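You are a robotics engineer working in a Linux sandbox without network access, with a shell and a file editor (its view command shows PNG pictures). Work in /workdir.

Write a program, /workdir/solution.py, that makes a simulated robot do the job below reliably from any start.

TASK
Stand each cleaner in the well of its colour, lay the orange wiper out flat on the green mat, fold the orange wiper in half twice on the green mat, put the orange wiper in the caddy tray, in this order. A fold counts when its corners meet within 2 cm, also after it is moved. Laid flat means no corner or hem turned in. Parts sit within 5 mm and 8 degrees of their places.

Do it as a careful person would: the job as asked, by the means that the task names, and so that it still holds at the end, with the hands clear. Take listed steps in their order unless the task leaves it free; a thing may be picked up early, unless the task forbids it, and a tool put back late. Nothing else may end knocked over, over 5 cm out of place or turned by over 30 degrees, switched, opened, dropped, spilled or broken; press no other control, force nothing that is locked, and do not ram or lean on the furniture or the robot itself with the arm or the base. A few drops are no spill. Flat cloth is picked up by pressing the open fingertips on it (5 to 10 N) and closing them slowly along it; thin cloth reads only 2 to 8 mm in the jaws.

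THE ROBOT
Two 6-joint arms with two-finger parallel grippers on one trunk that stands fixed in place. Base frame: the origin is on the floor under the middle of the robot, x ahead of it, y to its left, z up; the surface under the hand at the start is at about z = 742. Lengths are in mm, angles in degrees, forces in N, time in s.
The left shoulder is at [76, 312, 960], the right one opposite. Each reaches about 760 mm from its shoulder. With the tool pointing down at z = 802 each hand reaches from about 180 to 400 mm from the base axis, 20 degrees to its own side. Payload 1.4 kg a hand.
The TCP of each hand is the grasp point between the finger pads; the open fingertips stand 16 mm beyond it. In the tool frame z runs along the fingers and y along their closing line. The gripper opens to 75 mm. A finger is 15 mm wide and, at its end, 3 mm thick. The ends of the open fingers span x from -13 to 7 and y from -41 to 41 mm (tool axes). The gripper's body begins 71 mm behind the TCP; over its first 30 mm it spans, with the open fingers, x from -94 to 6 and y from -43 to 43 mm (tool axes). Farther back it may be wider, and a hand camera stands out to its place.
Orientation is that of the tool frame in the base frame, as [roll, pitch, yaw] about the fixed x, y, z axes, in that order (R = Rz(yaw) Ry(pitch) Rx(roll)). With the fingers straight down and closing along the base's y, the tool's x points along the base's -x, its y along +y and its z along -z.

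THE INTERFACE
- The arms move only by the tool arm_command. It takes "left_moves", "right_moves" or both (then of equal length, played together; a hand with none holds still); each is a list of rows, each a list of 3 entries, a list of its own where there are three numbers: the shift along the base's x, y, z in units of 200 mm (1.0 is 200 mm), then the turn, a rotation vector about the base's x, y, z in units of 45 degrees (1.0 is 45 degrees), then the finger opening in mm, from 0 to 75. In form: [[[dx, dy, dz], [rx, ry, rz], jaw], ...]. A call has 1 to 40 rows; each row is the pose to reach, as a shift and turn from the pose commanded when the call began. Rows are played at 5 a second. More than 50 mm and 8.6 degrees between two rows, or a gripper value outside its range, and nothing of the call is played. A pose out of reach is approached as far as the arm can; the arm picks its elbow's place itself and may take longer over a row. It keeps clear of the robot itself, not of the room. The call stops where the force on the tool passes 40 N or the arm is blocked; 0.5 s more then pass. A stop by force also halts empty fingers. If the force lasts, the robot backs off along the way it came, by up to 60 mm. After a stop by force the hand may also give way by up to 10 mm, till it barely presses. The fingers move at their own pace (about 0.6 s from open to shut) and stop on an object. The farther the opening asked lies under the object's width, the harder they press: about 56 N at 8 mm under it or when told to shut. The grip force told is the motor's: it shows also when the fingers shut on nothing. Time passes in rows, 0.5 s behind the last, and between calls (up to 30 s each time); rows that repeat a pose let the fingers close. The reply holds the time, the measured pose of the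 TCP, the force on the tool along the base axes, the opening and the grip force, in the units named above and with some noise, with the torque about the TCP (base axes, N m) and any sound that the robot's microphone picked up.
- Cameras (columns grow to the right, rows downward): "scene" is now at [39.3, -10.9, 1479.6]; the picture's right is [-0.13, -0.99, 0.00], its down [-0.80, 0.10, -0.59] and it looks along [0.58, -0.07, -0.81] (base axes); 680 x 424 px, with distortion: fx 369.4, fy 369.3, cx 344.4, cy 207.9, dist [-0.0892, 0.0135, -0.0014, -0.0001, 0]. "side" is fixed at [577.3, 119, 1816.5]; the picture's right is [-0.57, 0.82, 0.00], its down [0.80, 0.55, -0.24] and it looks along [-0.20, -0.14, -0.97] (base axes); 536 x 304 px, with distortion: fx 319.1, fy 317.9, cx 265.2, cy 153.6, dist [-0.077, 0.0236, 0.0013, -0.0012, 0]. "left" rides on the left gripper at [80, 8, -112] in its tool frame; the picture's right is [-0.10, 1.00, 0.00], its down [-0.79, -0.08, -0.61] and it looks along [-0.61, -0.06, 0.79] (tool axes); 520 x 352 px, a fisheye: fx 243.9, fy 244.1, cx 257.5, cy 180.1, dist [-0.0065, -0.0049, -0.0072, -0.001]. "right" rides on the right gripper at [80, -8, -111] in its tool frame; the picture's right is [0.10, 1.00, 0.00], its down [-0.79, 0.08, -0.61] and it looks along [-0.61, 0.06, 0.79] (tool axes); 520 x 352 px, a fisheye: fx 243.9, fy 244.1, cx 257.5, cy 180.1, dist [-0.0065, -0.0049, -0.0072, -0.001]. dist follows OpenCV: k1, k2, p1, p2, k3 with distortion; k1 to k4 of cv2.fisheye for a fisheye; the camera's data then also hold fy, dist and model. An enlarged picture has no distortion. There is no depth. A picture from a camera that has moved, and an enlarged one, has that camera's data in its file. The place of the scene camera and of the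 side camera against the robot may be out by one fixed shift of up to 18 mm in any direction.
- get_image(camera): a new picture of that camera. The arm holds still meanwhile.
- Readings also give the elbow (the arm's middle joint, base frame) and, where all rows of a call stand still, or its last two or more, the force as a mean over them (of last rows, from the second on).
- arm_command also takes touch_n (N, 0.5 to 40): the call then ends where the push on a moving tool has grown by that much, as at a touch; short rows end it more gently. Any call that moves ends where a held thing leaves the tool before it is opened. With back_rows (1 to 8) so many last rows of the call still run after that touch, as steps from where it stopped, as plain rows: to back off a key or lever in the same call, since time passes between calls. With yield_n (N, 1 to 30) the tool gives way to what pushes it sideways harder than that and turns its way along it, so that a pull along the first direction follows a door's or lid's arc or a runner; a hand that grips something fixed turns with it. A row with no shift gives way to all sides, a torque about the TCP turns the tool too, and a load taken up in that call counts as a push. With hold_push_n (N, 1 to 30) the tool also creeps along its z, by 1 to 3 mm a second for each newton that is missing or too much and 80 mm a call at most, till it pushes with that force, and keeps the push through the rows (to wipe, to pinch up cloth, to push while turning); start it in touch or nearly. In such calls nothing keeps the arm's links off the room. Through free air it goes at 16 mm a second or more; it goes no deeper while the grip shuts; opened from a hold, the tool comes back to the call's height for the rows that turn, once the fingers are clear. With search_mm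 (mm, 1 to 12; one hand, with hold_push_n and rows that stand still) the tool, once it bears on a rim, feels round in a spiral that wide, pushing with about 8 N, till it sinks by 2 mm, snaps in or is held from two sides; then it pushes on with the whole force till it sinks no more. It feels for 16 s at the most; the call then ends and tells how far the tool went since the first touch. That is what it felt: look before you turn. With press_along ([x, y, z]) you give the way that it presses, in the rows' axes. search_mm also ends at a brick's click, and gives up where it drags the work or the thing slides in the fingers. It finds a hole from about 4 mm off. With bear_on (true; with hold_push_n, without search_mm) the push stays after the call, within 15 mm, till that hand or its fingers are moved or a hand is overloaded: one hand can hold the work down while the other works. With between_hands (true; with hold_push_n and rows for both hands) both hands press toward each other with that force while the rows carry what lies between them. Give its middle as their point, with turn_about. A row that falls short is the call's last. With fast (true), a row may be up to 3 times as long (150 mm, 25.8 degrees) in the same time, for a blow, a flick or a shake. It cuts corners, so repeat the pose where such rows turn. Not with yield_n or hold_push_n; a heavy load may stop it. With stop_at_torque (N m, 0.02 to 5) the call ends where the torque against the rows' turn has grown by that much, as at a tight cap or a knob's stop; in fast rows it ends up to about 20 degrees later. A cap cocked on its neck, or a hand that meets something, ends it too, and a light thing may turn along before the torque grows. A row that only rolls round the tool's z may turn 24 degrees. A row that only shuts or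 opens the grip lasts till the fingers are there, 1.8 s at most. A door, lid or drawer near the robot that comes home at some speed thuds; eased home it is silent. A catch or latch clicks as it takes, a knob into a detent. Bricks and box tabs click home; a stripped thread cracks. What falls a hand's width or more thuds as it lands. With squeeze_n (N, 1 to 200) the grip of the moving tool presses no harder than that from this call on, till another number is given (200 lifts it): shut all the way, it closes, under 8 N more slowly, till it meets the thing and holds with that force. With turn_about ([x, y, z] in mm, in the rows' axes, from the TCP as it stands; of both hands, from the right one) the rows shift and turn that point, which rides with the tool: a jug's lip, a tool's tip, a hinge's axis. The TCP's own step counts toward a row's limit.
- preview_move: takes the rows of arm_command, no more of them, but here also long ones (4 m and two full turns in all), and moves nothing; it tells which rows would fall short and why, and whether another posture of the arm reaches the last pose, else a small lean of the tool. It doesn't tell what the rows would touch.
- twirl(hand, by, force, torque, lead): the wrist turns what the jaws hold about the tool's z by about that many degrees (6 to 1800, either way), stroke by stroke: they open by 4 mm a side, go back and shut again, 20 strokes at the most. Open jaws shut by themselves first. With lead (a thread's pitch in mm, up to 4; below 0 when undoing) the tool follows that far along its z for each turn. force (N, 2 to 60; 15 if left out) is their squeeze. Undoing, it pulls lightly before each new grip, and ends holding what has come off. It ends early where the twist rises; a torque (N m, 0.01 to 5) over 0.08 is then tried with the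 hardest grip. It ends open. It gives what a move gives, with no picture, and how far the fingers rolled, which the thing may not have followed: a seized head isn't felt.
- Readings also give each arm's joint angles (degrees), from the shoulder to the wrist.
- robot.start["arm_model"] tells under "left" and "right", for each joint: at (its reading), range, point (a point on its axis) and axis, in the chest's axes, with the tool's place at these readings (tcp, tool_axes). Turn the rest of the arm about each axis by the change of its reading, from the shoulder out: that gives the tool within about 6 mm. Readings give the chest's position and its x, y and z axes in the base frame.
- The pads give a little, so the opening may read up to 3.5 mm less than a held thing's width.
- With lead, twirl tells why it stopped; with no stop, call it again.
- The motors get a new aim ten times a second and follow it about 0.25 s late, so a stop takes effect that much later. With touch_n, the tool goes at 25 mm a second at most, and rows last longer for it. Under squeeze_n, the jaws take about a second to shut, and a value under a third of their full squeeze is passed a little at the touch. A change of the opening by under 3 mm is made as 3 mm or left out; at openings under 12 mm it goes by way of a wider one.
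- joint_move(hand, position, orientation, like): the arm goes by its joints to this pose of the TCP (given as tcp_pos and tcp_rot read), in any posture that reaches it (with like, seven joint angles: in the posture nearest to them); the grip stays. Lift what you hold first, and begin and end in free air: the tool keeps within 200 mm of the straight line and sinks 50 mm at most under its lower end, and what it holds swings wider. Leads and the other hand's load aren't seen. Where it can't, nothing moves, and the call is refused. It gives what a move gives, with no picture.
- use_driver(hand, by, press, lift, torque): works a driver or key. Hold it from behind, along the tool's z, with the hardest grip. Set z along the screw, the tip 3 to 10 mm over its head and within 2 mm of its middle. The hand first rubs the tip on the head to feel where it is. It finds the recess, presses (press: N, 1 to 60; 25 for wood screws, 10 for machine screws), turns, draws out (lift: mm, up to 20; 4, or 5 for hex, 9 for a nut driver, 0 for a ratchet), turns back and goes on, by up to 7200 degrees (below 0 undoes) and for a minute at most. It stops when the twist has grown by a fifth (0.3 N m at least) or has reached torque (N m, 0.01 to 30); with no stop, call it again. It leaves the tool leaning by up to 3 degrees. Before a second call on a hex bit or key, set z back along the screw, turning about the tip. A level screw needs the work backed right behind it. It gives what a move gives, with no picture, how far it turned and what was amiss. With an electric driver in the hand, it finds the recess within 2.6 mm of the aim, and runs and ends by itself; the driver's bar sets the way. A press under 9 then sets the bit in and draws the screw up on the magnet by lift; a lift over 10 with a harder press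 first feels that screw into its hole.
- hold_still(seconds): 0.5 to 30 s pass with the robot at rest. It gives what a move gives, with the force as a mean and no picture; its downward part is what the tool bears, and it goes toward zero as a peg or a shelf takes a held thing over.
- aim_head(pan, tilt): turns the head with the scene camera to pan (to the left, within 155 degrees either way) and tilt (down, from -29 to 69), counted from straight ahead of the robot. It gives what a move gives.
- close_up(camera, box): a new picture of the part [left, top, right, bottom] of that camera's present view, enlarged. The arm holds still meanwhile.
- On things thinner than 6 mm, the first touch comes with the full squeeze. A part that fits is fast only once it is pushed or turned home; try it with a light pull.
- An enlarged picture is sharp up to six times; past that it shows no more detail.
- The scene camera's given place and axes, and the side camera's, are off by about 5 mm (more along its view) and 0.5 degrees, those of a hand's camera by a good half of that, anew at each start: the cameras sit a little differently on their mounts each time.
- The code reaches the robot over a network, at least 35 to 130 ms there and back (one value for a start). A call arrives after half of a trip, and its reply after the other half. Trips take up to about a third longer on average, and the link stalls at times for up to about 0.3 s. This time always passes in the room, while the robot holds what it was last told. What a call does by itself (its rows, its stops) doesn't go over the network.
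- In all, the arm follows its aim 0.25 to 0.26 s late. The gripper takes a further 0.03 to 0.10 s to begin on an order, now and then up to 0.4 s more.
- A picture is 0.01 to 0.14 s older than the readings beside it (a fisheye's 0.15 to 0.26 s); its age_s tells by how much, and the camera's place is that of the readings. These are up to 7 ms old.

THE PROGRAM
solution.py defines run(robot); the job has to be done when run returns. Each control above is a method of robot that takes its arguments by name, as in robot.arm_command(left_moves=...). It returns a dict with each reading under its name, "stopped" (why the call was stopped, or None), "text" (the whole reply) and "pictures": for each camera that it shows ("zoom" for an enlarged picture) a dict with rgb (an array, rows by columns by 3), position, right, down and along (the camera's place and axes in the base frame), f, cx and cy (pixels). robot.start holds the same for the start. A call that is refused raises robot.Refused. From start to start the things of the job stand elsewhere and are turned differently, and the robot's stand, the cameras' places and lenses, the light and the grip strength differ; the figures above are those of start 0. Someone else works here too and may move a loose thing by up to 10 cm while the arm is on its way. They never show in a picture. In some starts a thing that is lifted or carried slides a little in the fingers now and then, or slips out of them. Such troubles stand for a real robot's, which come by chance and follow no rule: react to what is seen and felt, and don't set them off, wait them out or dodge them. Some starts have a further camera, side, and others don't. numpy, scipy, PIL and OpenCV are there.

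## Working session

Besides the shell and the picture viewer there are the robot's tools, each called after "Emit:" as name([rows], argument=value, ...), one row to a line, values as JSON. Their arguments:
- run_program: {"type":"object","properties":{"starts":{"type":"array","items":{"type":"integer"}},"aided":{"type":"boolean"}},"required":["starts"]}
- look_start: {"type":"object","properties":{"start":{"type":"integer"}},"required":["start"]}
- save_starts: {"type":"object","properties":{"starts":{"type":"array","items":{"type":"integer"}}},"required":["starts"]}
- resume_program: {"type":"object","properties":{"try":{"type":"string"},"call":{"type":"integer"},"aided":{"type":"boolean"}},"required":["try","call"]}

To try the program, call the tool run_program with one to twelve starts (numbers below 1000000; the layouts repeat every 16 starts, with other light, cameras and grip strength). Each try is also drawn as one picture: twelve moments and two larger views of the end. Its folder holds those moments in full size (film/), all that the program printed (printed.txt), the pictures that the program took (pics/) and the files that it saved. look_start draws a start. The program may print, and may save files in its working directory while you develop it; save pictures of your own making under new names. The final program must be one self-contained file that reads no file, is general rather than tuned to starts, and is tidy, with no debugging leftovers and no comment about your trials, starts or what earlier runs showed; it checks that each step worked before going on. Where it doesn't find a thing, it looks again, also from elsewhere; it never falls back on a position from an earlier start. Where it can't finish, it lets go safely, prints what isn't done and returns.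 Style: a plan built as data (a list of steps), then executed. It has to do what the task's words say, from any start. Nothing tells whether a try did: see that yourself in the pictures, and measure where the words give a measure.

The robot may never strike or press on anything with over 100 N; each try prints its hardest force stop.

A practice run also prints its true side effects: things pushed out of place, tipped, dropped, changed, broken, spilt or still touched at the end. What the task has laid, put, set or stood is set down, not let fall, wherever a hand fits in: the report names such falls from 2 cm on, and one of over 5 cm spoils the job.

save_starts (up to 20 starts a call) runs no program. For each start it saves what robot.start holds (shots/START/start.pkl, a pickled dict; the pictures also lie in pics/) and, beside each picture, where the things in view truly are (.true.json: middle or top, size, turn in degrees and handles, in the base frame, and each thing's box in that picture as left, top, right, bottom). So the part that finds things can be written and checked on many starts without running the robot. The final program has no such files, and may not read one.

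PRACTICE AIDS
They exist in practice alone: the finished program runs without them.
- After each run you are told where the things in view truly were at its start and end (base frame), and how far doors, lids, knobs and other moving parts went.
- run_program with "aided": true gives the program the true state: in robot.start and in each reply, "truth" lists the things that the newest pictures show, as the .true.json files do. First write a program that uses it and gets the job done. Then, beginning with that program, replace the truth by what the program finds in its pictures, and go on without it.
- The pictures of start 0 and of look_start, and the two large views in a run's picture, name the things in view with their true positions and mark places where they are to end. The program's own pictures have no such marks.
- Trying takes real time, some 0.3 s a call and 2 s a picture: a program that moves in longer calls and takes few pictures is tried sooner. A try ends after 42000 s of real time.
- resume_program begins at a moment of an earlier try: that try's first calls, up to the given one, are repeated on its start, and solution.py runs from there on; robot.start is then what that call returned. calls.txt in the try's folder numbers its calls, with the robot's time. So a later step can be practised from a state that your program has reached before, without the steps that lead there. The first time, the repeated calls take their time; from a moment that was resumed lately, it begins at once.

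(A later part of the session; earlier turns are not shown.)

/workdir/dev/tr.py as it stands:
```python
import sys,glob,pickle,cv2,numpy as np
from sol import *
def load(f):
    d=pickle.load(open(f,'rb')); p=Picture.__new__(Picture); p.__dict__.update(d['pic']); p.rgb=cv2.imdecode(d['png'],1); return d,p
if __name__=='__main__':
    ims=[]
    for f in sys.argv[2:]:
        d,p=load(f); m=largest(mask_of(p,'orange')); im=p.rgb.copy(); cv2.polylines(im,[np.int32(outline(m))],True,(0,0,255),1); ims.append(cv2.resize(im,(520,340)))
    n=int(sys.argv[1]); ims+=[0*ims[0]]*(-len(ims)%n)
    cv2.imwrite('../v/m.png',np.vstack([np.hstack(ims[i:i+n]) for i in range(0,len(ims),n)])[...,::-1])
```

```bash
cd /workdir && cat src/50_cleaners.py
```

```text
# ------------------------------------------------------------- the cleaners

# hole is the radius of the cleaner's well, and seat its place along the row of wells.
Cleaner = namedtuple("Cleaner", "name colour radius height cap_radius cap_height hole seat")
CLEANERS = (Cleaner("contact cleaner can", "red", 22.0, 125.0, 20.9, 30.0, 23.0, 66.5),
            Cleaner("alcohol bottle", "blue", 18.2, 100.0, 11.4, 21.0, 20.0, 12.5),
            Cleaner("swab tube", "green", 15.0, 90.0, 13.5, 21.5, 16.0, -34.5),
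            Cleaner("grease pen", "yellow", 10.0, 110.0, 9.0, 21.0, 11.0, -74.5))
RIM_Z, FLOOR_Z = 778.0, 744.0
RING = 3.5  # the width of the coloured ring round each well

# How to move a cleaner: the poses that grip it where it is and in its well, each with the way that leads out.
Transfer = namedtuple("Transfer", "cleaner hand pick pick_exit place place_exit")
Ways = namedtuple("Ways", "poses exits cost gaps")


class Rod(namedtuple("Rod", "top axis")):
    """A cleaner's pose: the middle of its top, and the way from there to its foot."""

    def at(self, depth):
        return self.top + np.multiply.outer(depth, self.axis)

    def placed(self, pose):
        return Rod(pose.pos + pose.rot @ self.top, pose.rot @ self.axis)


def barrel(rod, radius, depths, count=48):
    """Circles round a rod at these depths below its top."""
    first, second = np.linalg.svd(rod.axis[None])[2][1:]
    circle = radius * toward(np.arange(count) * 360 / count) @ [first, second]
    return (rod.at(depths)[:, None] + circle).reshape(-1, 3)


def hull(pixels):
    return pixels[cv2.convexHull(np.float32(pixels), returnPoints=False)[:, 0]]


def beyond(polygon, pixels):
    """How far each pixel lies outside a convex polygon."""
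    normals = -leftward(unit(np.roll(polygon, -1, axis=0) - polygon))
    return (pixels @ normals.T - (polygon * normals).sum(axis=1)).max(axis=1)


def sight_caps(picture, cleaner, guess, spread, hinges=()):
    """The poses that explain a patch of a cleaner's colour as its cap, each after how well it does, best first.

    The top may lie off the guess by spread along the three axes, and the rod may have turned about the hinges."""
    def moved(x):
        return Rod(guess.top + x[:3] * spread, turn(x[3:] @ np.reshape(hinges, (-1, 3))) @ guess.axis)

    def shape(x):
        return hull(picture.pixels(barrel(moved(x), cleaner.cap_radius, (0, cleaner.cap_height))))

    brush = cv2.getStructuringElement(cv2.MORPH_ELLIPSE, (1 + 2 * int(np.ptp(shape(np.zeros(3 + len(hinges))), axis=0).min() / 9),) * 2)
    labels, _ = ndimage.label(cv2.morphologyEx(np.uint8(mask_of(picture, cleaner.colour)), cv2.MORPH_OPEN, brush))
    found = [(0.0, guess)]
    for label in 1 + np.flatnonzero(np.bincount(labels.ravel())[1:] > 20):
        patch = np.argwhere(labels == label)[:, ::-1]
        across = np.linalg.svd(picture.rays(patch.mean(axis=0))[None])[2][1:]
        middle = guess.at(cleaner.cap_height / 2)
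        x = vec(np.linalg.pinv(across * spread) @ across @ (picture.pos - middle), np.zeros(len(hinges)))
        if length(x) > 3 or not 0.35 < len(patch) / max(cv2.contourArea(np.float32(shape(x))), 1) < 2.2:
            continue
        border = outline(labels == label)
        x = robust_fit(lambda x: beyond(shape(x), border) + 0.9, x, (6, 1), lambda x: x, 5 / len(border) ** 0.5)
        shared = np.sum(beyond(shape(x), patch) < 0)
        found.append((shared / (cv2.contourArea(np.float32(shape(x))) + len(patch) - shared), moved(x)))
    return sorted(found, key=lambda item: -item[0])


class Row(namedtuple("Row", "middle yaw")):
    """The caddy's row of wells; yaw is the heading from the tray to the wells."""

    def at(self, ahead, left):
        axis = toward(self.yaw)
        return self.middle + at_height(np.multiply.outer(ahead, axis) + np.multiply.outer(left, leftward(axis)), 0)

    def well(self, cleaner):
        return self.at(0, cleaner.seat)


def sight_wells(picture, guess, reach, cleaners, hidden):
    """The row of wells within reach of the guess, by the rings for these cleaners, or None.

    hidden are cleaners with their poses, in front of the rings."""
    masks = {cleaner: np.uint8(mask_of(picture, cleaner.colour)) for cleaner in cleaners}
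    for cleaner, rod in hidden:
        cover = hull(picture.pixels(barrel(rod, cleaner.radius + 1, (0, cleaner.height))))
        cv2.fillConvexPoly(masks[cleaner], np.int32(cover), 0)
    steps = np.arange(-reach - 100, reach + 100.1, 1.5)
    ground = guess.middle + at_height(np.stack(np.meshgrid(steps, steps), axis=-1), 0)
    pixels = picture.pixels(ground)
    around = np.hypot(*np.meshgrid(*[np.arange(-33, 33.1, 1.5)] * 2))
    scores = {}
    for cleaner, mask in masks.items():
        ring, beside = (abs(around - cleaner.hole - RING / 2 - off) < 1.6 for off in (0, 5))
        scores[cleaner] = cv2.filter2D(sample(mask, pixels) * picture.inside(pixels), -1,
                                       ring / ring.sum() - beside / beside.sum())
    yaws = guess.yaw + (np.arange(-30, 30.1, 1.5) if len(cleaners) > 1 else vec(0))
    votes = np.array([sum(np.roll(score, -np.int32(np.round(cleaner.seat * leftward(toward(yaw)) / 1.5))[::-1], (0, 1))
                          for cleaner, score in scores.items()) for yaw in yaws])
    k, *cell = np.unravel_index(np.argmax(votes), votes.shape)
    if votes.max() < 0.15 + 0.1 * len(cleaners):
        return None
    row = Row(ground[tuple(cell)], yaws[k])
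    rays = {cleaner: picture.rays(np.argwhere(mask)[:, ::-1]) for cleaner, mask in masks.items() if mask.any()}

    def misses(x):
        moved = Row(row.middle + x[:3], row.yaw + x[3])
        return [length(strike(picture.pos, part, moved.middle[2]) - moved.well(cleaner)[:2]) - cleaner.hole - RING / 2
                for cleaner, part in rays.items()]

    x, whole = np.zeros(4), rays
    for band in (4.5, 3.2):
        rays = whole
        rays = {cleaner: part[abs(miss) < band] for (cleaner, part), miss in zip(whole.items(), misses(x))}
        x = robust_fit(lambda x: vec(*misses(x)), x, (6,), lambda x: x / 8, 8 / sum(map(len, rays.values())) ** 0.5)
    return Row(row.middle + x[:3], row.yaw + x[3])


def sight_foot(picture, cleaner, well, rod, spread, resting):
    """The middle of a well and the shift of a held cleaner, from how its foot covers the dark hole; or None.

    The cleaner may lie off its guess by the rows of spread; a resting one stands on the rim."""
    def cover(shift, growth):
        sole = barrel(rod, cleaner.radius + growth - 1, (cleaner.height,))
        side = barrel(rod, cleaner.radius + growth, cleaner.height - vec(2, 45))
        return hull(picture.pixels(np.vstack([sole, side]) + shift))

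    def border(mask):
        pixels = np.argwhere(mask & ~ndimage.binary_erosion(mask, border_value=1))[::2, ::-1]
        return pixels[length(strike(picture.pos, picture.rays(pixels), well[2]) - well[:2]) < cleaner.hole + 7]

    dark = cv2.GaussianBlur(np.float32(picture.rgb), (0, 0), 0.8).max(axis=-1) < 18
    inner = border(ndimage.binary_opening(dark, iterations=2))
    outer = border(ndimage.binary_closing(dark | mask_of(picture, cleaner.colour), iterations=2))
    outer = outer[beyond(cover(3 * rod.axis, 2), outer) > 0]
    if min(len(inner), len(outer)) < 50:
        return None
    rays, grain = (picture.rays(inner), picture.rays(outer)), length(well - picture.pos) / picture.lens[0, 0]

    def misses(x):
        hole, ring = (length(strike(picture.pos, part, well[2] + x[2]) - well[:2] - x[:2]) - cleaner.hole for part in rays)
        return vec(np.maximum(hole, -grain * beyond(cover(x[3:6] @ spread, x[6]), inner)), ring - RING) + grain / 2

    def prior(x):
        height = (rod.at(cleaner.height) + x[3:6] @ spread - well - x[:3])[2]
        return vec(x[:3] / 3, x[3:6], x[6] / 0.35, resting * height / 0.2)

    fits = [robust_fit(misses, vec(np.zeros(5), slide, 0), (1.2, 0.4, 0.15), prior, 40 / len(inner) ** 0.5)
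            for slide in (0, -1.2, 1.2)]
    x = min(fits, key=lambda x: np.minimum(abs(misses(x)), 0.5).sum())
    LOG('     fit', x[:3], x[3:6] * length(spread), x[6], 100 * np.mean(abs(misses(x)) < 0.35))
    SHOT(picture, 'foot', lines=[barrel(Rod(well + x[:3], UP), cleaner.hole, (0,)), barrel(rod, cleaner.radius + x[6], (cleaner.height - 2,)) + x[3:6] @ spread], extra=dict(colour=cleaner.colour, well=well, rod=rod, spread=spread, resting=resting))
    return (well + x[:3], x[3:6] @ spread) if np.mean(abs(misses(x)) < 0.35) > 0.45 else None


class Caddy:
    """Finding the cleaners and standing them in their wells."""

    LEANS = np.arange(-20, 70, 6.0)
    DEPTHS = vec(12, 5)  # of the grip, below the cap
    AZIMUTHS = np.arange(-130, 131, 10.0)
    SLANTS = vec(0.8, 0.2)  # of the way in and out: 1 is along the fingers, 0 straight up

    # From the middle of the row of wells: how far ahead and to the left, half the size, and the top.
    PARTS = {"wells": (0, -2, (32, 100), RIM_Z), "front rim": (-229, -2, (3, 100), 768),
             "left rim": (-131, 96, (100, 3), 768), "right rim": (-131, -100, (100, 3), 768)}

    def __init__(self, bench):
        self.bench, self.rig = bench, bench.rig
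        self.row, self.rods, self.seated = None, {}, set()

    def seat(self, cleaner):
        return Rod(at_height(self.row.well(cleaner), FLOOR_Z + cleaner.height), -UP)

    @staticmethod
    def post(cleaner, rod):
        return Post(rod.top[:2], cleaner.radius, rod.top[2])

    def locate(self, cleaner, picture):
        """Where a cleaner stands by a picture of the scene, with a closer look if that is news; or None."""
        def lies_at(rod, other):
            return length(strike(picture.pos, rod.top - picture.pos, other.top[2]) - other.top[:2]) < 5

        anywhere = Rod(vec(self.bench.on_mat(200, 250), TABLE_Z + cleaner.height), -UP)
        rods = [rod for match, rod in sight_caps(picture, cleaner, anywhere, vec(130, 170, 0.2)) if match > 0.5]
        if cleaner in self.rods and any(lies_at(rod, self.rods[cleaner]) for rod in rods):
            return self.rods[cleaner]
        for rod in rods[:4]:
            closer = self.rig.look_at("scene", barrel(rod, 45, (-70, 40)))
            match, rod = sight_caps(closer, cleaner, rod, vec(35, 35, 0.2))[0]
            LOG('  closer', cleaner.colour, 100 * match)
            if match > 0.79:
                return self.seat(cleaner) if lies_at(rod, self.seat(cleaner)) else rod
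        return None

    def survey(self):
        """Look for the caddy and the cleaners with the scene camera."""
        bench = self.bench
        area = at_height(bench.on_mat(vec(-60, -60, 450, 450), vec(-120, 560, -120, 560)), 800.0)
        picture = self.rig.look_at("scene", area)
        row = sight_wells(picture, self.row or Row(vec(bench.on_mat(60, 320), RIM_Z), bench.mat_yaw), 120,
                          CLEANERS, [(cleaner, self.seat(cleaner)) for cleaner in self.seated])
        if row is None and len(self.seated) < 2:
            raise Trouble("the caddy is not to be seen")
        row = row or self.row
        self.row = Row(vec(strike(picture.pos, row.middle - picture.pos, RIM_Z), RIM_Z), row.yaw)
        bench.tray = self.row.at(-131, -2)[:2], row.yaw
        for name, (ahead, left, half, top) in self.PARTS.items():
            bench.things[name] = Block(self.row.at(ahead, left)[:2], row.yaw, half, TABLE_Z, top)
        for cleaner in CLEANERS:
            rod = self.locate(cleaner, picture)
            LOG('survey', cleaner.colour, rod and rod.top, ERR(bench, cleaner, rod))
            if rod is None:
                self.rods.pop(cleaner, None)
                self.seated.discard(cleaner)
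                continue
            (self.seated.add if rod.top[2] > TABLE_Z + cleaner.height + 2 else self.seated.discard)(cleaner)
            self.rods[cleaner] = rod
            bench.things[cleaner.name] = self.post(cleaner, rod)
        SHOT(picture, 'survey', marks=[self.row.well(c) for c in CLEANERS] + [r.top for r in self.rods.values()])

    def ways_in(self, hand, cleaner, rod, opening, rise, others):
        """All ways to grip an upright cleaner: poses, exits, a cost, and the gaps to the fixed and the other things."""
        lean, depth, azimuth, slant = np.meshgrid(self.LEANS, self.DEPTHS + cleaner.cap_height, self.AZIMUTHS,
                                                  self.SLANTS, indexing="ij")
        poses = Pose(rod.top - depth[..., None] * UP, tool(azimuth.ravel(), lean.ravel()).reshape(*lean.shape, 3, 3))
        back = slant * np.tan(np.radians(np.clip(lean, 0, 48)))
        exits = (depth + 40)[..., None] * at_height(-back[..., None] * toward(azimuth), 1.0)
        arm = self.rig.arms[hand]
        room = np.min([arm.room(shifted(poses, shift)) for shift in (0, exits, rise * UP)], axis=0)
        reached = room > 3
        cost = np.where(reached, 2 * np.maximum(12 - room, 0) + 0.2 * abs(lean) + 2 * np.maximum(-lean, 0)
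                        + 3 * (depth.max() > depth) + 0.04 * abs(wrap(azimuth - arm.bearing(rod.top))) + 1 - slant, np.inf)
        ways = Pose(poses.pos[reached] + np.multiply.outer((0, 0.45, 1), exits[reached]), poses.rot[reached])
        groups = {"fixed": [TABLE, *self.bench.obstacles([other.name for other in CLEANERS])], **others}
        gaps = {name: np.full(cost.shape, np.inf) for name in groups}
        for name, group in groups.items():
            if reached.any():
                gaps[name][reached] = clearance(ways, gripper_points(opening), group).min(axis=0)
        return Ways(poses, exits, cost, gaps)

    def blindness(self, hand, cleaner, poses, post):
        """A cost for how far a post hides a cleaner's well from the camera of the hand that brings the cleaner."""
        well = self.row.well(cleaner)
        eyes = placed(poses, self.rig.mounts[hand].pos[None]) + (RIM_Z - FLOOR_Z) * UP
        gap = post.distance(well + (eyes - well) * np.linspace(0.05, 0.8, 16)[:, None]).min(axis=-1)
        return 300 * np.clip(0.9 - gap / cleaner.radius, 0, 1) ** 2

    def choose(self):
        """The transfer with which the safest order of all that are still to be made begins."""
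        waiting = [cleaner for cleaner in self.rods if cleaner not in self.seated]
        options, blind = {}, {}
        for cleaner, hand in itertools.product(waiting, HANDS):
            others = {(other, seated): [self.post(other, self.seat(other) if seated else self.rods[other])]
                      for other in self.rods for seated in (False, True) if other != cleaner}
            options[cleaner, hand] = (
                self.ways_in(hand, cleaner, self.rods[cleaner], 2 * cleaner.radius + 18, 20, others),
                self.ways_in(hand, cleaner, self.seat(cleaner), 2 * cleaner.radius + 8, 50, others))
            blind[cleaner, hand] = {key: self.blindness(hand, cleaner, options[cleaner, hand][1].poses, post)
                                    for key, (post,) in others.items()}

        @functools.cache
        def best(cleaner, seated):
            found = []
            for hand in HANDS:
                costs, around = [], [(other, other in seated) for other in self.rods if other != cleaner]
                for _, _, cost, gaps in options[cleaner, hand]:
                    gap = np.min([gaps[key] for key in ["fixed", *around]], axis=0)
                    costs.append(cost + 0.25 * np.maximum(18 - gap, 0) ** 2 + 1000 * (gap < 2))
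                costs[1] += sum(blind[cleaner, hand][key] for key in around)
                total = sum(cost.min(axis=(2, 3)) for cost in costs)
                grip = np.unravel_index(np.argmin(total), total.shape)
                ends = []
                for (poses, exits, _, gaps), cost in zip(options[cleaner, hand], costs):
                    k = grip + np.unravel_index(np.argmin(cost[grip]), cost.shape[2:])
                    ends += [Pose(poses.pos[k], poses.rot[k]), exits[k]]
                found.append((total[grip], Transfer(cleaner, hand, *ends)))
            return min(found, key=lambda item: item[0])

        orders = [[best(cleaner, frozenset(self.seated.union(order[:k]))) for k, cleaner in enumerate(order)]
                  for order in itertools.permutations(waiting)]
        order = min(orders, key=lambda order: sum(min(cost, 3000 - 100 * k) for k, (cost, _) in enumerate(order)))
        LOG('order', *[f"{t.cleaner.colour} {t.hand[0]} c{c:.0f} lean{np.degrees(np.arcsin(-t.pick.rot[2, 0])):.0f} az{heading(-leftward(t.pick.rot[:2, 1])):.0f}/{heading(-leftward(t.place.rot[:2, 1])):.0f} |" for c, t in order])
        if order[0][0] >= 1000:
            raise Trouble(f"no hand has room to move the {order[0][1].cleaner.name}")
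        return order[0][1]

    def pick(self, transfer):
        """Take a cleaner off the table; tell its pose in the tool frame."""
        rig, cleaner, hand = self.rig, transfer.cleaner, transfer.hand
        self.bench.travel({hand: shifted(transfer.pick, transfer.pick_exit)}, {hand: 2 * cleaner.radius + 18})
        rig.wait(0.5)
        picture = rig.look(hand)
        SHOT(picture, 'before', marks=[r.top for r in self.rods.values()])
        for other, known in self.rods.items():
            sightings = [(match, length(unit(rod.top - picture.pos) - unit(known.top - picture.pos)) > 0.07)
                         for match, rod in sight_caps(picture, other, known, vec(40, 40, 3)) if match]
            if sightings and sightings[0][0] > 0.87 and all(elsewhere for _, elsewhere in sightings):
                raise Trouble(f"the {other.name} has been moved")
        known = self.rods[cleaner]
        picture = rig.look_at(hand, barrel(known, cleaner.cap_radius + 15, (-12, cleaner.cap_height + 12)))
        match, rod = sight_caps(picture, cleaner, known, vec(5, 5, 4))[0]
        shift = rod.top - known.top
        LOG('  before', shift, 100 * match)
        if match < 0.6:
            raise Trouble(f"the {cleaner.name} is not where it was")
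        grip = shifted(transfer.pick, shift)
        rig.move({hand: shifted(grip, 0.5 * transfer.pick_exit)}, step=20)
        rig.move({hand: grip}, step=14)
        rig.settle({hand: grip})
        HAND(hand, f'  at grip {tip_of(grip)}')
        rig.stand({hand: np.linspace(rig.width(hand), 2 * cleaner.radius - 10, 6).tolist() + [0, 0]})
        HAND(hand, '  gripped')
        if abs(rig.width(hand) - 2 * cleaner.radius + 1.2) > 3:
            raise Trouble(f"the fingers did not shut on the {cleaner.name}")
        pose = rig.pose(hand)
        return Rod((rod.top - pose.pos) @ pose.rot * [1, 0, 1], unit(rod.axis @ pose.rot * [1, 0, 1]))

    def carry(self, transfer, held, goal):
        cleaner, hand = transfer.cleaner, transfer.hand
        load = barrel(held, cleaner.radius, np.linspace(0, cleaner.height, 8), 8)
        self.rig.move({hand: shifted(self.rig.pose(hand), 12 * UP)}, step=10)
        self.rig.move({hand: self.bench.route(hand, goal, [load], [cleaner.name])}, step=30)

    def lower(self, hand, forces):
        """Let the hand sink, with these forces in turn, till it bears on something."""
        for force in forces:
            height = self.rig.tip(hand)[2]
            self.rig.stand({hand: [0] * (3 + force)}, hold_push_n=force, press_along=[0, 0, -1])
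            LOG('   lower', height - self.rig.tip(hand)[2], self.rig.state[hand + '_ft_force'])
            if height - self.rig.tip(hand)[2] < 0.8 * force + 1:
                return

    def release(self, transfer, way_out):
        self.rig.stand({transfer.hand: [2 * transfer.cleaner.radius + 8] * 2})
        self.rig.move({transfer.hand: shifted(self.rig.pose(transfer.hand), way_out)}, step=20)

    def insert(self, transfer, held):
        """Bring a held cleaner's foot over its well, watching it, and lower it to the bottom."""
        rig, cleaner, hand = self.rig, transfer.cleaner, transfer.hand
        self.carry(transfer, held, shifted(transfer.place, (RIM_Z - FLOOR_Z + 18) * UP))
        rig.wait(0.5)
        picture = rig.look_at(hand, barrel(Rod(self.row.well(cleaner), UP), cleaner.hole + 22, (0,)))
        row = sight_wells(picture, self.row, 18, [cleaner], [(cleaner, held.placed(rig.pose(hand)))])
        SHOT(picture, 'rings', lines=[barrel(Rod(row.well(cleaner), UP), cleaner.hole, (0,))] if row else [])
        if row is None:
            raise Trouble(f"the well of the {cleaner.name} is not where it was")
        LOG('  rings', row.middle - self.row.middle, ERR(self.bench, cleaner, held.placed(rig.pose(hand))))
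        rot = turn(np.degrees(np.cross(transfer.place.rot @ held.axis, -UP))) @ transfer.place.rot
        spread = np.array([2 * np.cross([0, 1, 0], held.axis), [0, 1, 0], 4 * held.axis])
        well, foot = row.well(cleaner), held.at(cleaner.height)

        def watch(resting):
            pose = rig.pose(hand)
            picture = rig.look_at(hand, barrel(Rod(well, UP), cleaner.hole + 8, (0, 10)))
            seen = sight_foot(picture, cleaner, well, held.placed(pose), spread @ pose.rot.T, resting)
            if seen: LOG('   foot', placed(pose, (held.at(cleaner.height) + seen[1] @ pose.rot)[None])[0] - seen[0], 'resting' if resting else '')
            else: LOG('   foot unseen')
            return (seen[0], held.at(cleaner.height) + seen[1] @ pose.rot) if seen else (well, foot)

        def depth():
            return well[2] - placed(rig.pose(hand), foot[None])[0, 2]

        for attempt in range(6):
            for height in (11, 7.5, 4.5, 2.5):
                rig.nudge(hand, Pose(well + height * UP - rot @ foot, rot))
                if height > 3:
                    well, foot = watch(resting=False)
            LOG('   FOOT', placed(rig.pose(hand), foot[None])[0] - well)
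            self.lower(hand, (3, 4, 5, 5))
            if depth() > 7:
                break
            well, foot = watch(resting=True)
            held, spread = Rod(foot - cleaner.height * held.axis, held.axis), 0.8 * unit(spread)
            if abs(rig.width(hand) - 2 * cleaner.radius) > 5:
                raise Trouble(f"the {cleaner.name} has slipped in the fingers")
        else:
            raise Trouble(f"the {cleaner.name} does not go into its well")
        if depth() < RIM_Z - FLOOR_Z - 6:
            self.lower(hand, (8, 8))
        LOG('   END', placed(rig.pose(hand), foot[None])[0] - well, 'attempts', attempt + 1)
        self.release(transfer, transfer.place_exit)
        self.bench.things[cleaner.name] = self.post(cleaner, self.seat(cleaner))
        self.seated.add(cleaner)

    def put_back(self, transfer, held):
        self.carry(transfer, held, shifted(transfer.pick, 12 * UP))
        self.lower(transfer.hand, (3, 3, 3, 3))
        self.release(transfer, transfer.pick_exit)

    def move(self, transfer):
        """Make one transfer; a cleaner that cannot be brought into its well is stood where it was."""
        held = self.pick(transfer)
        try:
            self.insert(transfer, held)
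        except Trouble:
            if self.rig.jaw[transfer.hand] == 0 and self.rig.width(transfer.hand) > 10:
                self.put_back(transfer, held)
            raise

    def fill(self):
        """Stand in its well each cleaner that stands elsewhere."""
        for _ in CLEANERS:
            self.survey()
            if self.seated == set(self.rods):
                return
            transfer = self.choose()
            self.move(transfer)
            self.bench.park(transfer.hand)

    def is_full(self):
        self.survey()
        return len(self.seated) == len(CLEANERS)
```

```bash
cd /workdir && cat dev/devtools.py | head -150; ls runs/100_start192/my | tail -50 | tr '\n' ' '
```

```text
# ================================================================ DEV ONLY
import pickle as _pickle, time as _time, os as _os
from PIL import Image as _Image
np.set_printoptions(precision=1, suppress=True, linewidth=200)
_DEV = dict(n=0, rig=None, t0=_time.time(), pics=0)
def LOG(*a):
    rig = _DEV['rig']
    with open('dev.log', 'a') as f:
        print(f"[{_DEV['n']} t{rig.state['t']:.0f}]" if rig else '', *[round(float(x), 1) if isinstance(x, (float, np.floating)) else x for x in a], file=f)
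def TRUTH(name):
    return _DEV.setdefault('truth', {}).get(name)
def CLOTH(tag=''):
    t = TRUTH('orange wiper')
    if t: LOG(tag, 'CLOTH', np.array(t['own_corners']).astype(int).tolist(), 'top', t['top_z'], 'open', str(t['lies_open']))
    return t
def HAND(h, tag=''):
    rig = _DEV['rig']; s = rig.state
    LOG(tag, h, 'tip', rig.tip(h), 'az', heading(-leftward(rig.pose(h).rot[:2, 1])), 'lean', np.degrees(np.arcsin(-rig.pose(h).rot[2, 0])), 'roll', np.degrees(np.arcsin(rig.pose(h).rot[2, 1])), 'F', s[h + '_ft_force'], 'w', s[h + '_width'], s[h + '_gripper_force'])
def SHOT(pic, tag, marks=(), lines=(), extra=None):
    _os.makedirs('my', exist_ok=True); _DEV['pics'] += 1
    name = f"my/{_DEV['pics']:03d}_{tag}"
    im = np.ascontiguousarray(pic.rgb.copy())
    for l in lines:
        cv2.polylines(im, [np.int32(pic.pixels(l).round())], False, (0, 255, 255), 1)
    for m in marks:
        cv2.drawMarker(im, tuple(int(v) for v in pic.pixels(np.asarray(m, float)).round()), (0, 0, 255), cv2.MARKER_CROSS, 9, 1)
    _Image.fromarray(im).save(name + '.jpg', quality=88)
    rig = _DEV['rig']
    _pickle.dump(dict(pic={k: v for k, v in pic.__dict__.items() if k != 'rgb'}, png=cv2.imencode('.png', pic.rgb)[1], truth=dict(_DEV.get('truth', {})), n=_DEV['n'],
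                      poses={h: tuple(rig.pose(h)) for h in HANDS}, widths={h: rig.width(h) for h in HANDS}, extra=_plain(extra)), open(name + '.pkl', 'wb'))
def TAG(t): _DEV['tag'] = t
def TC(bench): return np.array(TRUTH('orange wiper')['own_corners']) + vec(bench.mat - TRUTH('green mat')['top'][:2], 0)
def DIST(tag, bench):
    t = TRUTH('orange wiper')
    if not t: return
    c = TC(bench); LOG(tag, 'C', c.round().astype(int).tolist(), 'd', [int(length(c[i] - c[j])) for i, j in ((0, 1), (1, 2), (2, 3), (3, 0), (0, 2), (1, 3))], 'top', t['top_z'], 'open', str(t['lies_open']))
def SEEN(w, picture, shape):
    tag = _DEV.pop('tag', 'look')
    SHOT(picture, tag, marks=TC(w.bench) if TRUTH('orange wiper') else [], extra=dict(border=shape.points, mat=w.bench.mat, yaw=w.bench.mat_yaw))
    DIST(f'== {tag} {shape.share:.3f}', w.bench)
def PEEK(w, tag, hand): SHOT(w.rig.look(hand), tag); DIST(tag, w.bench); HAND(hand)
def ARCH(w, tag, a, u):
    SHOT(w.rig.look('right'), tag, extra=dict(a=a, u=u)); HAND('right', tag)
    if TRUTH('orange wiper'): LOG('   rel', ((TC(w.bench) - w.rig.tip('right')) @ np.array([vec(u, 0), vec(leftward(u), 0), UP]).T).round().astype(int).tolist(), 'top', _DEV['top'])
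def FLAPS(w, a, u):
    if TRUTH('orange wiper'): _DEV['top'] = (TC(w.bench)[:, :2] - a) @ leftward(u) > 0; LOG('flaps', (TC(w.bench)[:, :2] - a) @ leftward(u))
def EDGE(): return 3 + 3 * (START % 2)
def LIMIT(w):
    if w.rig.state['t'] > _DEV.get('limit', 1e9): raise RuntimeError('time limit')
def _plain(x):
    if isinstance(x, dict): return {k: _plain(v) for k, v in x.items()}
    if isinstance(x, (list, tuple)): return [_plain(v) for v in x]
    if isinstance(x, Picture): return _plain(x.__dict__)
    return x
def KEEP(name, data): _pickle.dump(_plain(data), open(name + '.pkl', 'wb'))
START = int(_os.getcwd().split('start')[-1].split('_')[0]) if 'start' in _os.getcwd() else 0
_call = Rig.call
def _devcall(self, control, **k):
    _DEV['rig'] = self
    for t in self.state.get('truth', []): _DEV.setdefault('truth', {})[t['name']] = t
    r = _call(self, control, **k); _DEV['n'] += 1
    for t in r.get('truth', []): _DEV.setdefault('truth', {})[t['name']] = t
    if r.get('stopped'): LOG('  stop:', r['stopped'][:150])
    known = ('t:', 'left_', 'right_', 'left joints allow', 'right joints allow', 'chest', 'head pan', 'taken', 'stopped', 'stops so far')
    odd = [l for l in r['text'].split('\n') if l and not l.startswith(known) and 'it has an f' not in l]
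    if odd: LOG('  text:', ' | '.join(odd)[:300])
    return r
Rig.call = _devcall
def MARK(spots):
    import glob
    f = sorted(glob.glob('my/*.pkl'))[-1]; d = _pickle.load(open(f, 'rb')); d['extra']['spots'] = [np.array(s) for s in spots]; _pickle.dump(d, open(f, 'wb'))
def ERR(bench, cleaner, rod):
    t = TRUTH(cleaner.name); m = TRUTH('green mat')
    if not (t and m and rod): return ''
    return f"err {rod.top + rod.axis * cleaner.height / 2 - t['centre'] - vec(bench.mat - m['top'][:2], 0)} tilt {t['tilt']}"
def DEPTH(): return 44
def JAWS(w, tag):
    DIST(tag, w.bench); LOG('   tips', [w.rig.tip(h) for h in HANDS], [w.rig.width(h) for h in HANDS])
    if _DEV.get('jaws'): SHOT(w.rig.look_at('right', w.rig.tip('right') + 80 * np.vstack([np.eye(3), -np.eye(3)])), 'j' + tag)
def ALONG(shape=None):
    if shape: _DEV['along'] = 48 if START % 2 and shape.share > .8 else 32
    return _DEV['along']
_play = Rig.play
def _devplay(self, tracks, jaws=None, **options):
    bench = _DEV.get('bench')
    if bench:
        for h, track in tracks.items():
            c = min((self.arms[h].clearance(q, gripper_points(self.jaw[h]), [t]), k, tip_of(q).round().tolist()) for q in map(self.arms[h].true, track[::-2]) for k, t in bench.things.items() if 'shoulder' not in k)
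            if c[0] < 14: LOG('  near', h, *c)
    return _play(self, tracks, jaws, **options)
Rig.play = _devplay
def CORNERS(w, place, u):
    if TRUTH('orange wiper'): return ((TC(w.bench) - at_height(place, MAT_Z)) @ np.array([vec(u, 0), vec(leftward(u), 0), UP]).T).round().astype(int).tolist()
def JAWS(w, tag):
    if _DEV.get('jaws'): SHOT(w.rig.look('right'), 'j' + tag); DIST(tag, w.bench); LOG('   tips', [w.rig.tip(h) for h in HANDS], [w.rig.width(h) for h in HANDS])
def SPLAY(): return 8 * (START % 2)
def CURTAIN(w, tag):
    if w.shares[-1] < .5: return
    t = np.array([w.rig.tip(h) for h in HANDS]); m = t.mean(0)
    SHOT(w.rig.look_at('scene', [m + [dx, dy, 0] for dx in (-60, 60) for dy in (-170, 170)] + [at_height(m + [-90 if tag == 'near' else -300, 0, 0], 742)]), 'c' + tag); DIST(tag, w.bench)
    LOG('   dirs', [np.degrees(np.arcsin(w.rig.pose(h).rot[:2, 2])).round() for h in HANDS], [round(azimuth_of(w.rig.pose(h))) for h in HANDS], t.round().tolist())
def BEGIN(step):
    n = step.action.__name__
    if _DEV['rig'] and _DEV['rig'].state['t'] > _DEV.get('limit', 1e9) and n == 'spread': raise Trouble('time limit')
    if n == 'fold_once': LOG('FLAT')
    _DEV['after'] = dict(fold_once='half', fold_again='quarter').get(n)
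def SEEN(w, picture, shape):
    tag = _DEV.pop('tag', 'look')
    if _DEV.get('after') and (tag == 'swung' or _DEV['after'] == 'half'): TAG(_DEV.pop('after'))
    SHOT(picture, tag, marks=TC(w.bench) if TRUTH('orange wiper') else [], extra=dict(border=shape.points, mat=w.bench.mat, yaw=w.bench.mat_yaw, held=list(w.last_held)))
    DIST(f'== {tag} {shape.share:.3f}', w.bench)
    if tag in ('half', 'quarter'):
        q = shape.quad(0)
        for k in ((0, 3) if tag == 'half' else (3,)): SHOT(w.rig.look_at('scene', at_height(q[k] + 45 * toward(np.arange(4) * 90), 745)), tag + f'_zoom{k}', extra=dict(q=q, mat=w.bench.mat))
CFG = dict(depth=22, opening=36, roll=6)
def VIEW(w, tag, place=None): SHOT(w.rig.look_at('scene', at_height((vec(350, w.bench.mat[1]) if place is None else place + [-20, -50]) + (200 if place is None else 150) * toward(np.arange(4) * 90), 760)), tag, marks=TC(w.bench)); DIST(tag, w.bench)
CFG = dict(depth=68, roll=5, last=46, mouth=45, off=62, opening=36)
def ZOOM(w, tag, hand, place): SHOT(w.rig.look_at(hand, [at_height(place + 55 * toward(a), z) for a in range(0, 360, 90) for z in (742, 765)]), tag, extra=dict(place=place, mat=w.bench.mat)); DIST(tag, w.bench)
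CFG.update(mouth=26, side=16, lifts=2)
CFG.update(side=5, roll=8, push=24, more=14, lift=14)
CFG.update(side=9, roll=10, push=24, gap=5, opening=24, off=16)
CFG.update(side=7, roll=5.5, push=16, gap=5, opening=42, off=16)
CFG.update(side=7, roll=8.5, push=17, gap=5, opening=31, off=14)
CFG.update(side=7, roll=7.5, push=19, gap=5, opening=31, off=14, rub=8, rows=[[(10, 5, 30), (12, 8, 30), (13, 9, 24)], [(13, 9, 17), (13, 10, 11), (13, 10, 6), (13, 10, 0), (13, 10, 0)]])
CFG.update(side=2, back=22, twist=55, roll=10, push=24, gap=5, opening=24, off=14, rub=4, rows=[[(6, 5, 30), (7, 10, 30), (9, 11, 24)], [(10, 11, 17), (10, 12, 11), (10, 12, 6), (10, 12, 0), (10, 12, 0)]])
CFG.update(side=6, back=19, rub=5, rows=[[(6, 5, 30), (7, 10, 30), (9, 11, 24), (10, 11, 18), (10, 12, 13), (10, 12, 8), (10, 12, 0), (10, 12, 0)]])
CFG.update(under=11, troll=15, crows=[[(12, 3, 30), (13, 4, 24), (13, 5, 18), (13, 6, 13), (13, 7, 0), (13, 7, 0)]])
CFG.update(twist=45, side=7, back=19, rub=5, rows=[[(5, 5, 30), (6, 10, 30), (7, 11, 24), (8, 11, 18), (8, 12, 13), (8, 12, 0), (8, 12, 0), (8, 12, 0)]])
CFG.update(long=4)
CFG.update(limit=750)
CFG.update(a=5, b=52, s=14, shut=8)
CFG.update(A=15, s=16)
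CFG.update(A=20, s=10, uroll=45, ud=11, out=[(12, 22, 45), (35, 38, 45), (70, 22, 45)])
CFG.update(rise=(2, 3, 4, 6, 8, 9, 9, 9, 9))
CFG.update(along=(20, 46, 58)[START % 3], wide=60, long=9)
CFG.update(along=22, wide=50, ahead=18, low=8, back=[(0, 28), (-30, 48), (-60, 44), (-88, 12)], forth=[(-70, 32), (-45, 46), (-15, 40), (8, 18)])
def SIDEON(w, tag):
    if not _DEV.get('sideon'): return
    for h in HANDS:
        t = w.rig.tip(h); SHOT(w.rig.look_at(OTHER[h], [[t[0] + dx, t[1], z] for dx in (-60, 60) for z in (735, 790)]), h[0] + tag)
    LOG(tag, [(w.rig.tip(h).round().tolist(), w.rig.width(h), (min(TC(w.bench), key=lambda c: length(c - w.rig.tip(h))) - at_height(w.rig.tip(h), 743)).round().tolist()) for h in HANDS])
def SIDEON(w, tag):
    if not _DEV.get('sideon'): return
    for h in HANDS[1:]:
        t = w.rig.tip(h); SHOT(w.rig.look_at(h, [[t[0] + dx - 25 * (tag == 'gone') + 20 * (tag == 'back'), t[1] + 12 * SIDE[h], z] for dx in (-48, 48) for z in (742, 765)]), h[0] + tag)
    LOG(tag, [(w.rig.tip(h).round().tolist(), w.rig.width(h), (min(TC(w.bench), key=lambda c: length(c - w.rig.tip(h))) - at_height(w.rig.tip(h), 743)).round().tolist()) for h in HANDS])
CFG.update(slant=18, back=[(16, 28), (46, 48, 10), (76, 42, 22), (100, 8, 32)], forth=[(84, 32, 20), (60, 44, 10), (30, 38, 8), (6, 18, 8)])

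075_look.jpg 075_look.pkl 076_cnear.jpg 076_cnear.pkl 077_clow.jpg 077_clow.pkl 078_lay.jpg 078_lay.pkl 079_cnear.jpg 079_cnear.pkl 080_clow.jpg 080_clow.pkl 081_lay.jpg 081_lay.pkl 082_look.jpg 082_look.pkl 083_look.jpg 083_look.pkl 084_over.jpg 084_over.pkl 085_over.jpg 085_over.pkl 086_half.jpg 086_half.pkl 087_half_zoom0.jpg 087_half_zoom0.pkl 088_half_zoom3.jpg 088_half_zoom3.pkl 089_look.jpg 089_look.pkl 090_look.jpg 090_look.pkl 091_survey.jpg 091_survey.pkl 092_look.jpg 092_look.pkl 093_cnear.jpg 093_cnear.pkl 094_clow.jpg 094_clow.pkl 095_lay.jpg 095_lay.pkl 096_cnear.jpg 096_cnear.pkl 097_clow.jpg 097_clow.pkl 098_lay.jpg 098_lay.pkl 099_lay.jpg 099_lay.pkl 
```

```bash
cd /workdir && ls runs/100_start192/my | grep -E "half|look" | grep jpg | tr '\n' ' '; grep -nE "== (half|look)|half\?" runs/100_start192/dev.log | cut -c1-220 | tail -14; cd dev; python tr.py 3 ../runs/100_start192/my/*_half.pkl ../runs/100_start192/my/089_look.pkl ../runs/100_start190/my/*_half.pkl ../runs/100_start186/my/*_half.pkl ../runs/100_start184/my/*_quarter.pkl
```

```text
043_look.jpg 065_look.jpg 066_look.jpg 069_half.jpg 070_half_zoom0.jpg 071_half_zoom3.jpg 072_look.jpg 073_look.jpg 075_look.jpg 082_look.jpg 083_look.jpg 086_half.jpg 087_half_zoom0.jpg 088_half_zoom3.jpg 089_look.jpg 090_look.jpg 092_look.jpg 291:[440 t814] == half 0.531 C [[272, -23, 753], [274, -312, 745], [274, -318, 743], [276, -25, 749]] d [289, 6, 293, 6, 295, 287] top 767.0 open 0.5
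292:[442 t814] half? [193.6 318.  113.3 285.7] [3.7 0.3 1.1 6.9]
293:[447 t821] == look 0.501 C [[272, -23, 753], [274, -312, 745], [275, -318, 743], [276, -25, 749]] d [289, 6, 293, 6, 295, 287] top 757.0 open 0.51
294:[447 t821] half? [149.2 292.7 147.7 300.2] [6.7 1.4 0.7 6.8]
295:[448 t821] == look 0.501 C [[272, -23, 753], [274, -312, 745], [275, -318, 743], [276, -25, 749]] d [289, 6, 293, 6, 295, 287] top 757.0 open 0.51
301:[450 t821] == look 0.501 C [[272, -23, 753], [274, -312, 745], [275, -318, 743], [276, -25, 749]] d [289, 6, 293, 6, 295, 287] top 757.0 open 0.51
332:[499 t923] == look 0.995 C [[239, 42, 746], [233, -253, 743], [517, -253, 757], [518, 29, 759]] d [295, 284, 282, 279, 405, 401] top 759.0 open 0.98
335:[500 t923] == look 0.995 C [[239, 42, 746], [233, -253, 743], [517, -253, 757], [518, 29, 759]] d [295, 284, 282, 279, 405, 401] top 759.0 open 0.98
347:[521 t966] == half 0.538 C [[273, -20, 746], [270, -314, 743], [298, -316, 743], [308, -20, 744]] d [294, 28, 296, 35, 297, 296] top 768.0 open 0.5
348:[523 t966] half? [175.7 310.9 129.5 287.3] [3.5 2.8 0.9 4.4]
349:[528 t973] == look 0.505 C [[273, -20, 746], [270, -314, 743], [298, -316, 743], [308, -20, 744]] d [294, 28, 296, 35, 297, 296] top 754.0 open 0.5
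350:[528 t973] half? [148.3 294.8 150.3 299.9] [6.5 1.7 1.2 3.9]
351:[529 t973] == look 0.505 C [[273, -20, 746], [270, -314, 743], [298, -316, 743], [308, -20, 744]] d [294, 28, 296, 35, 297, 296] top 754.0 open 0.5
357:[531 t973] == look 0.505 C [[273, -20, 746], [270, -314, 743], [298, -316, 743], [308, -20, 744]] d [294, 28, 296, 35, 297, 296] top 754.0 open 0.5
```

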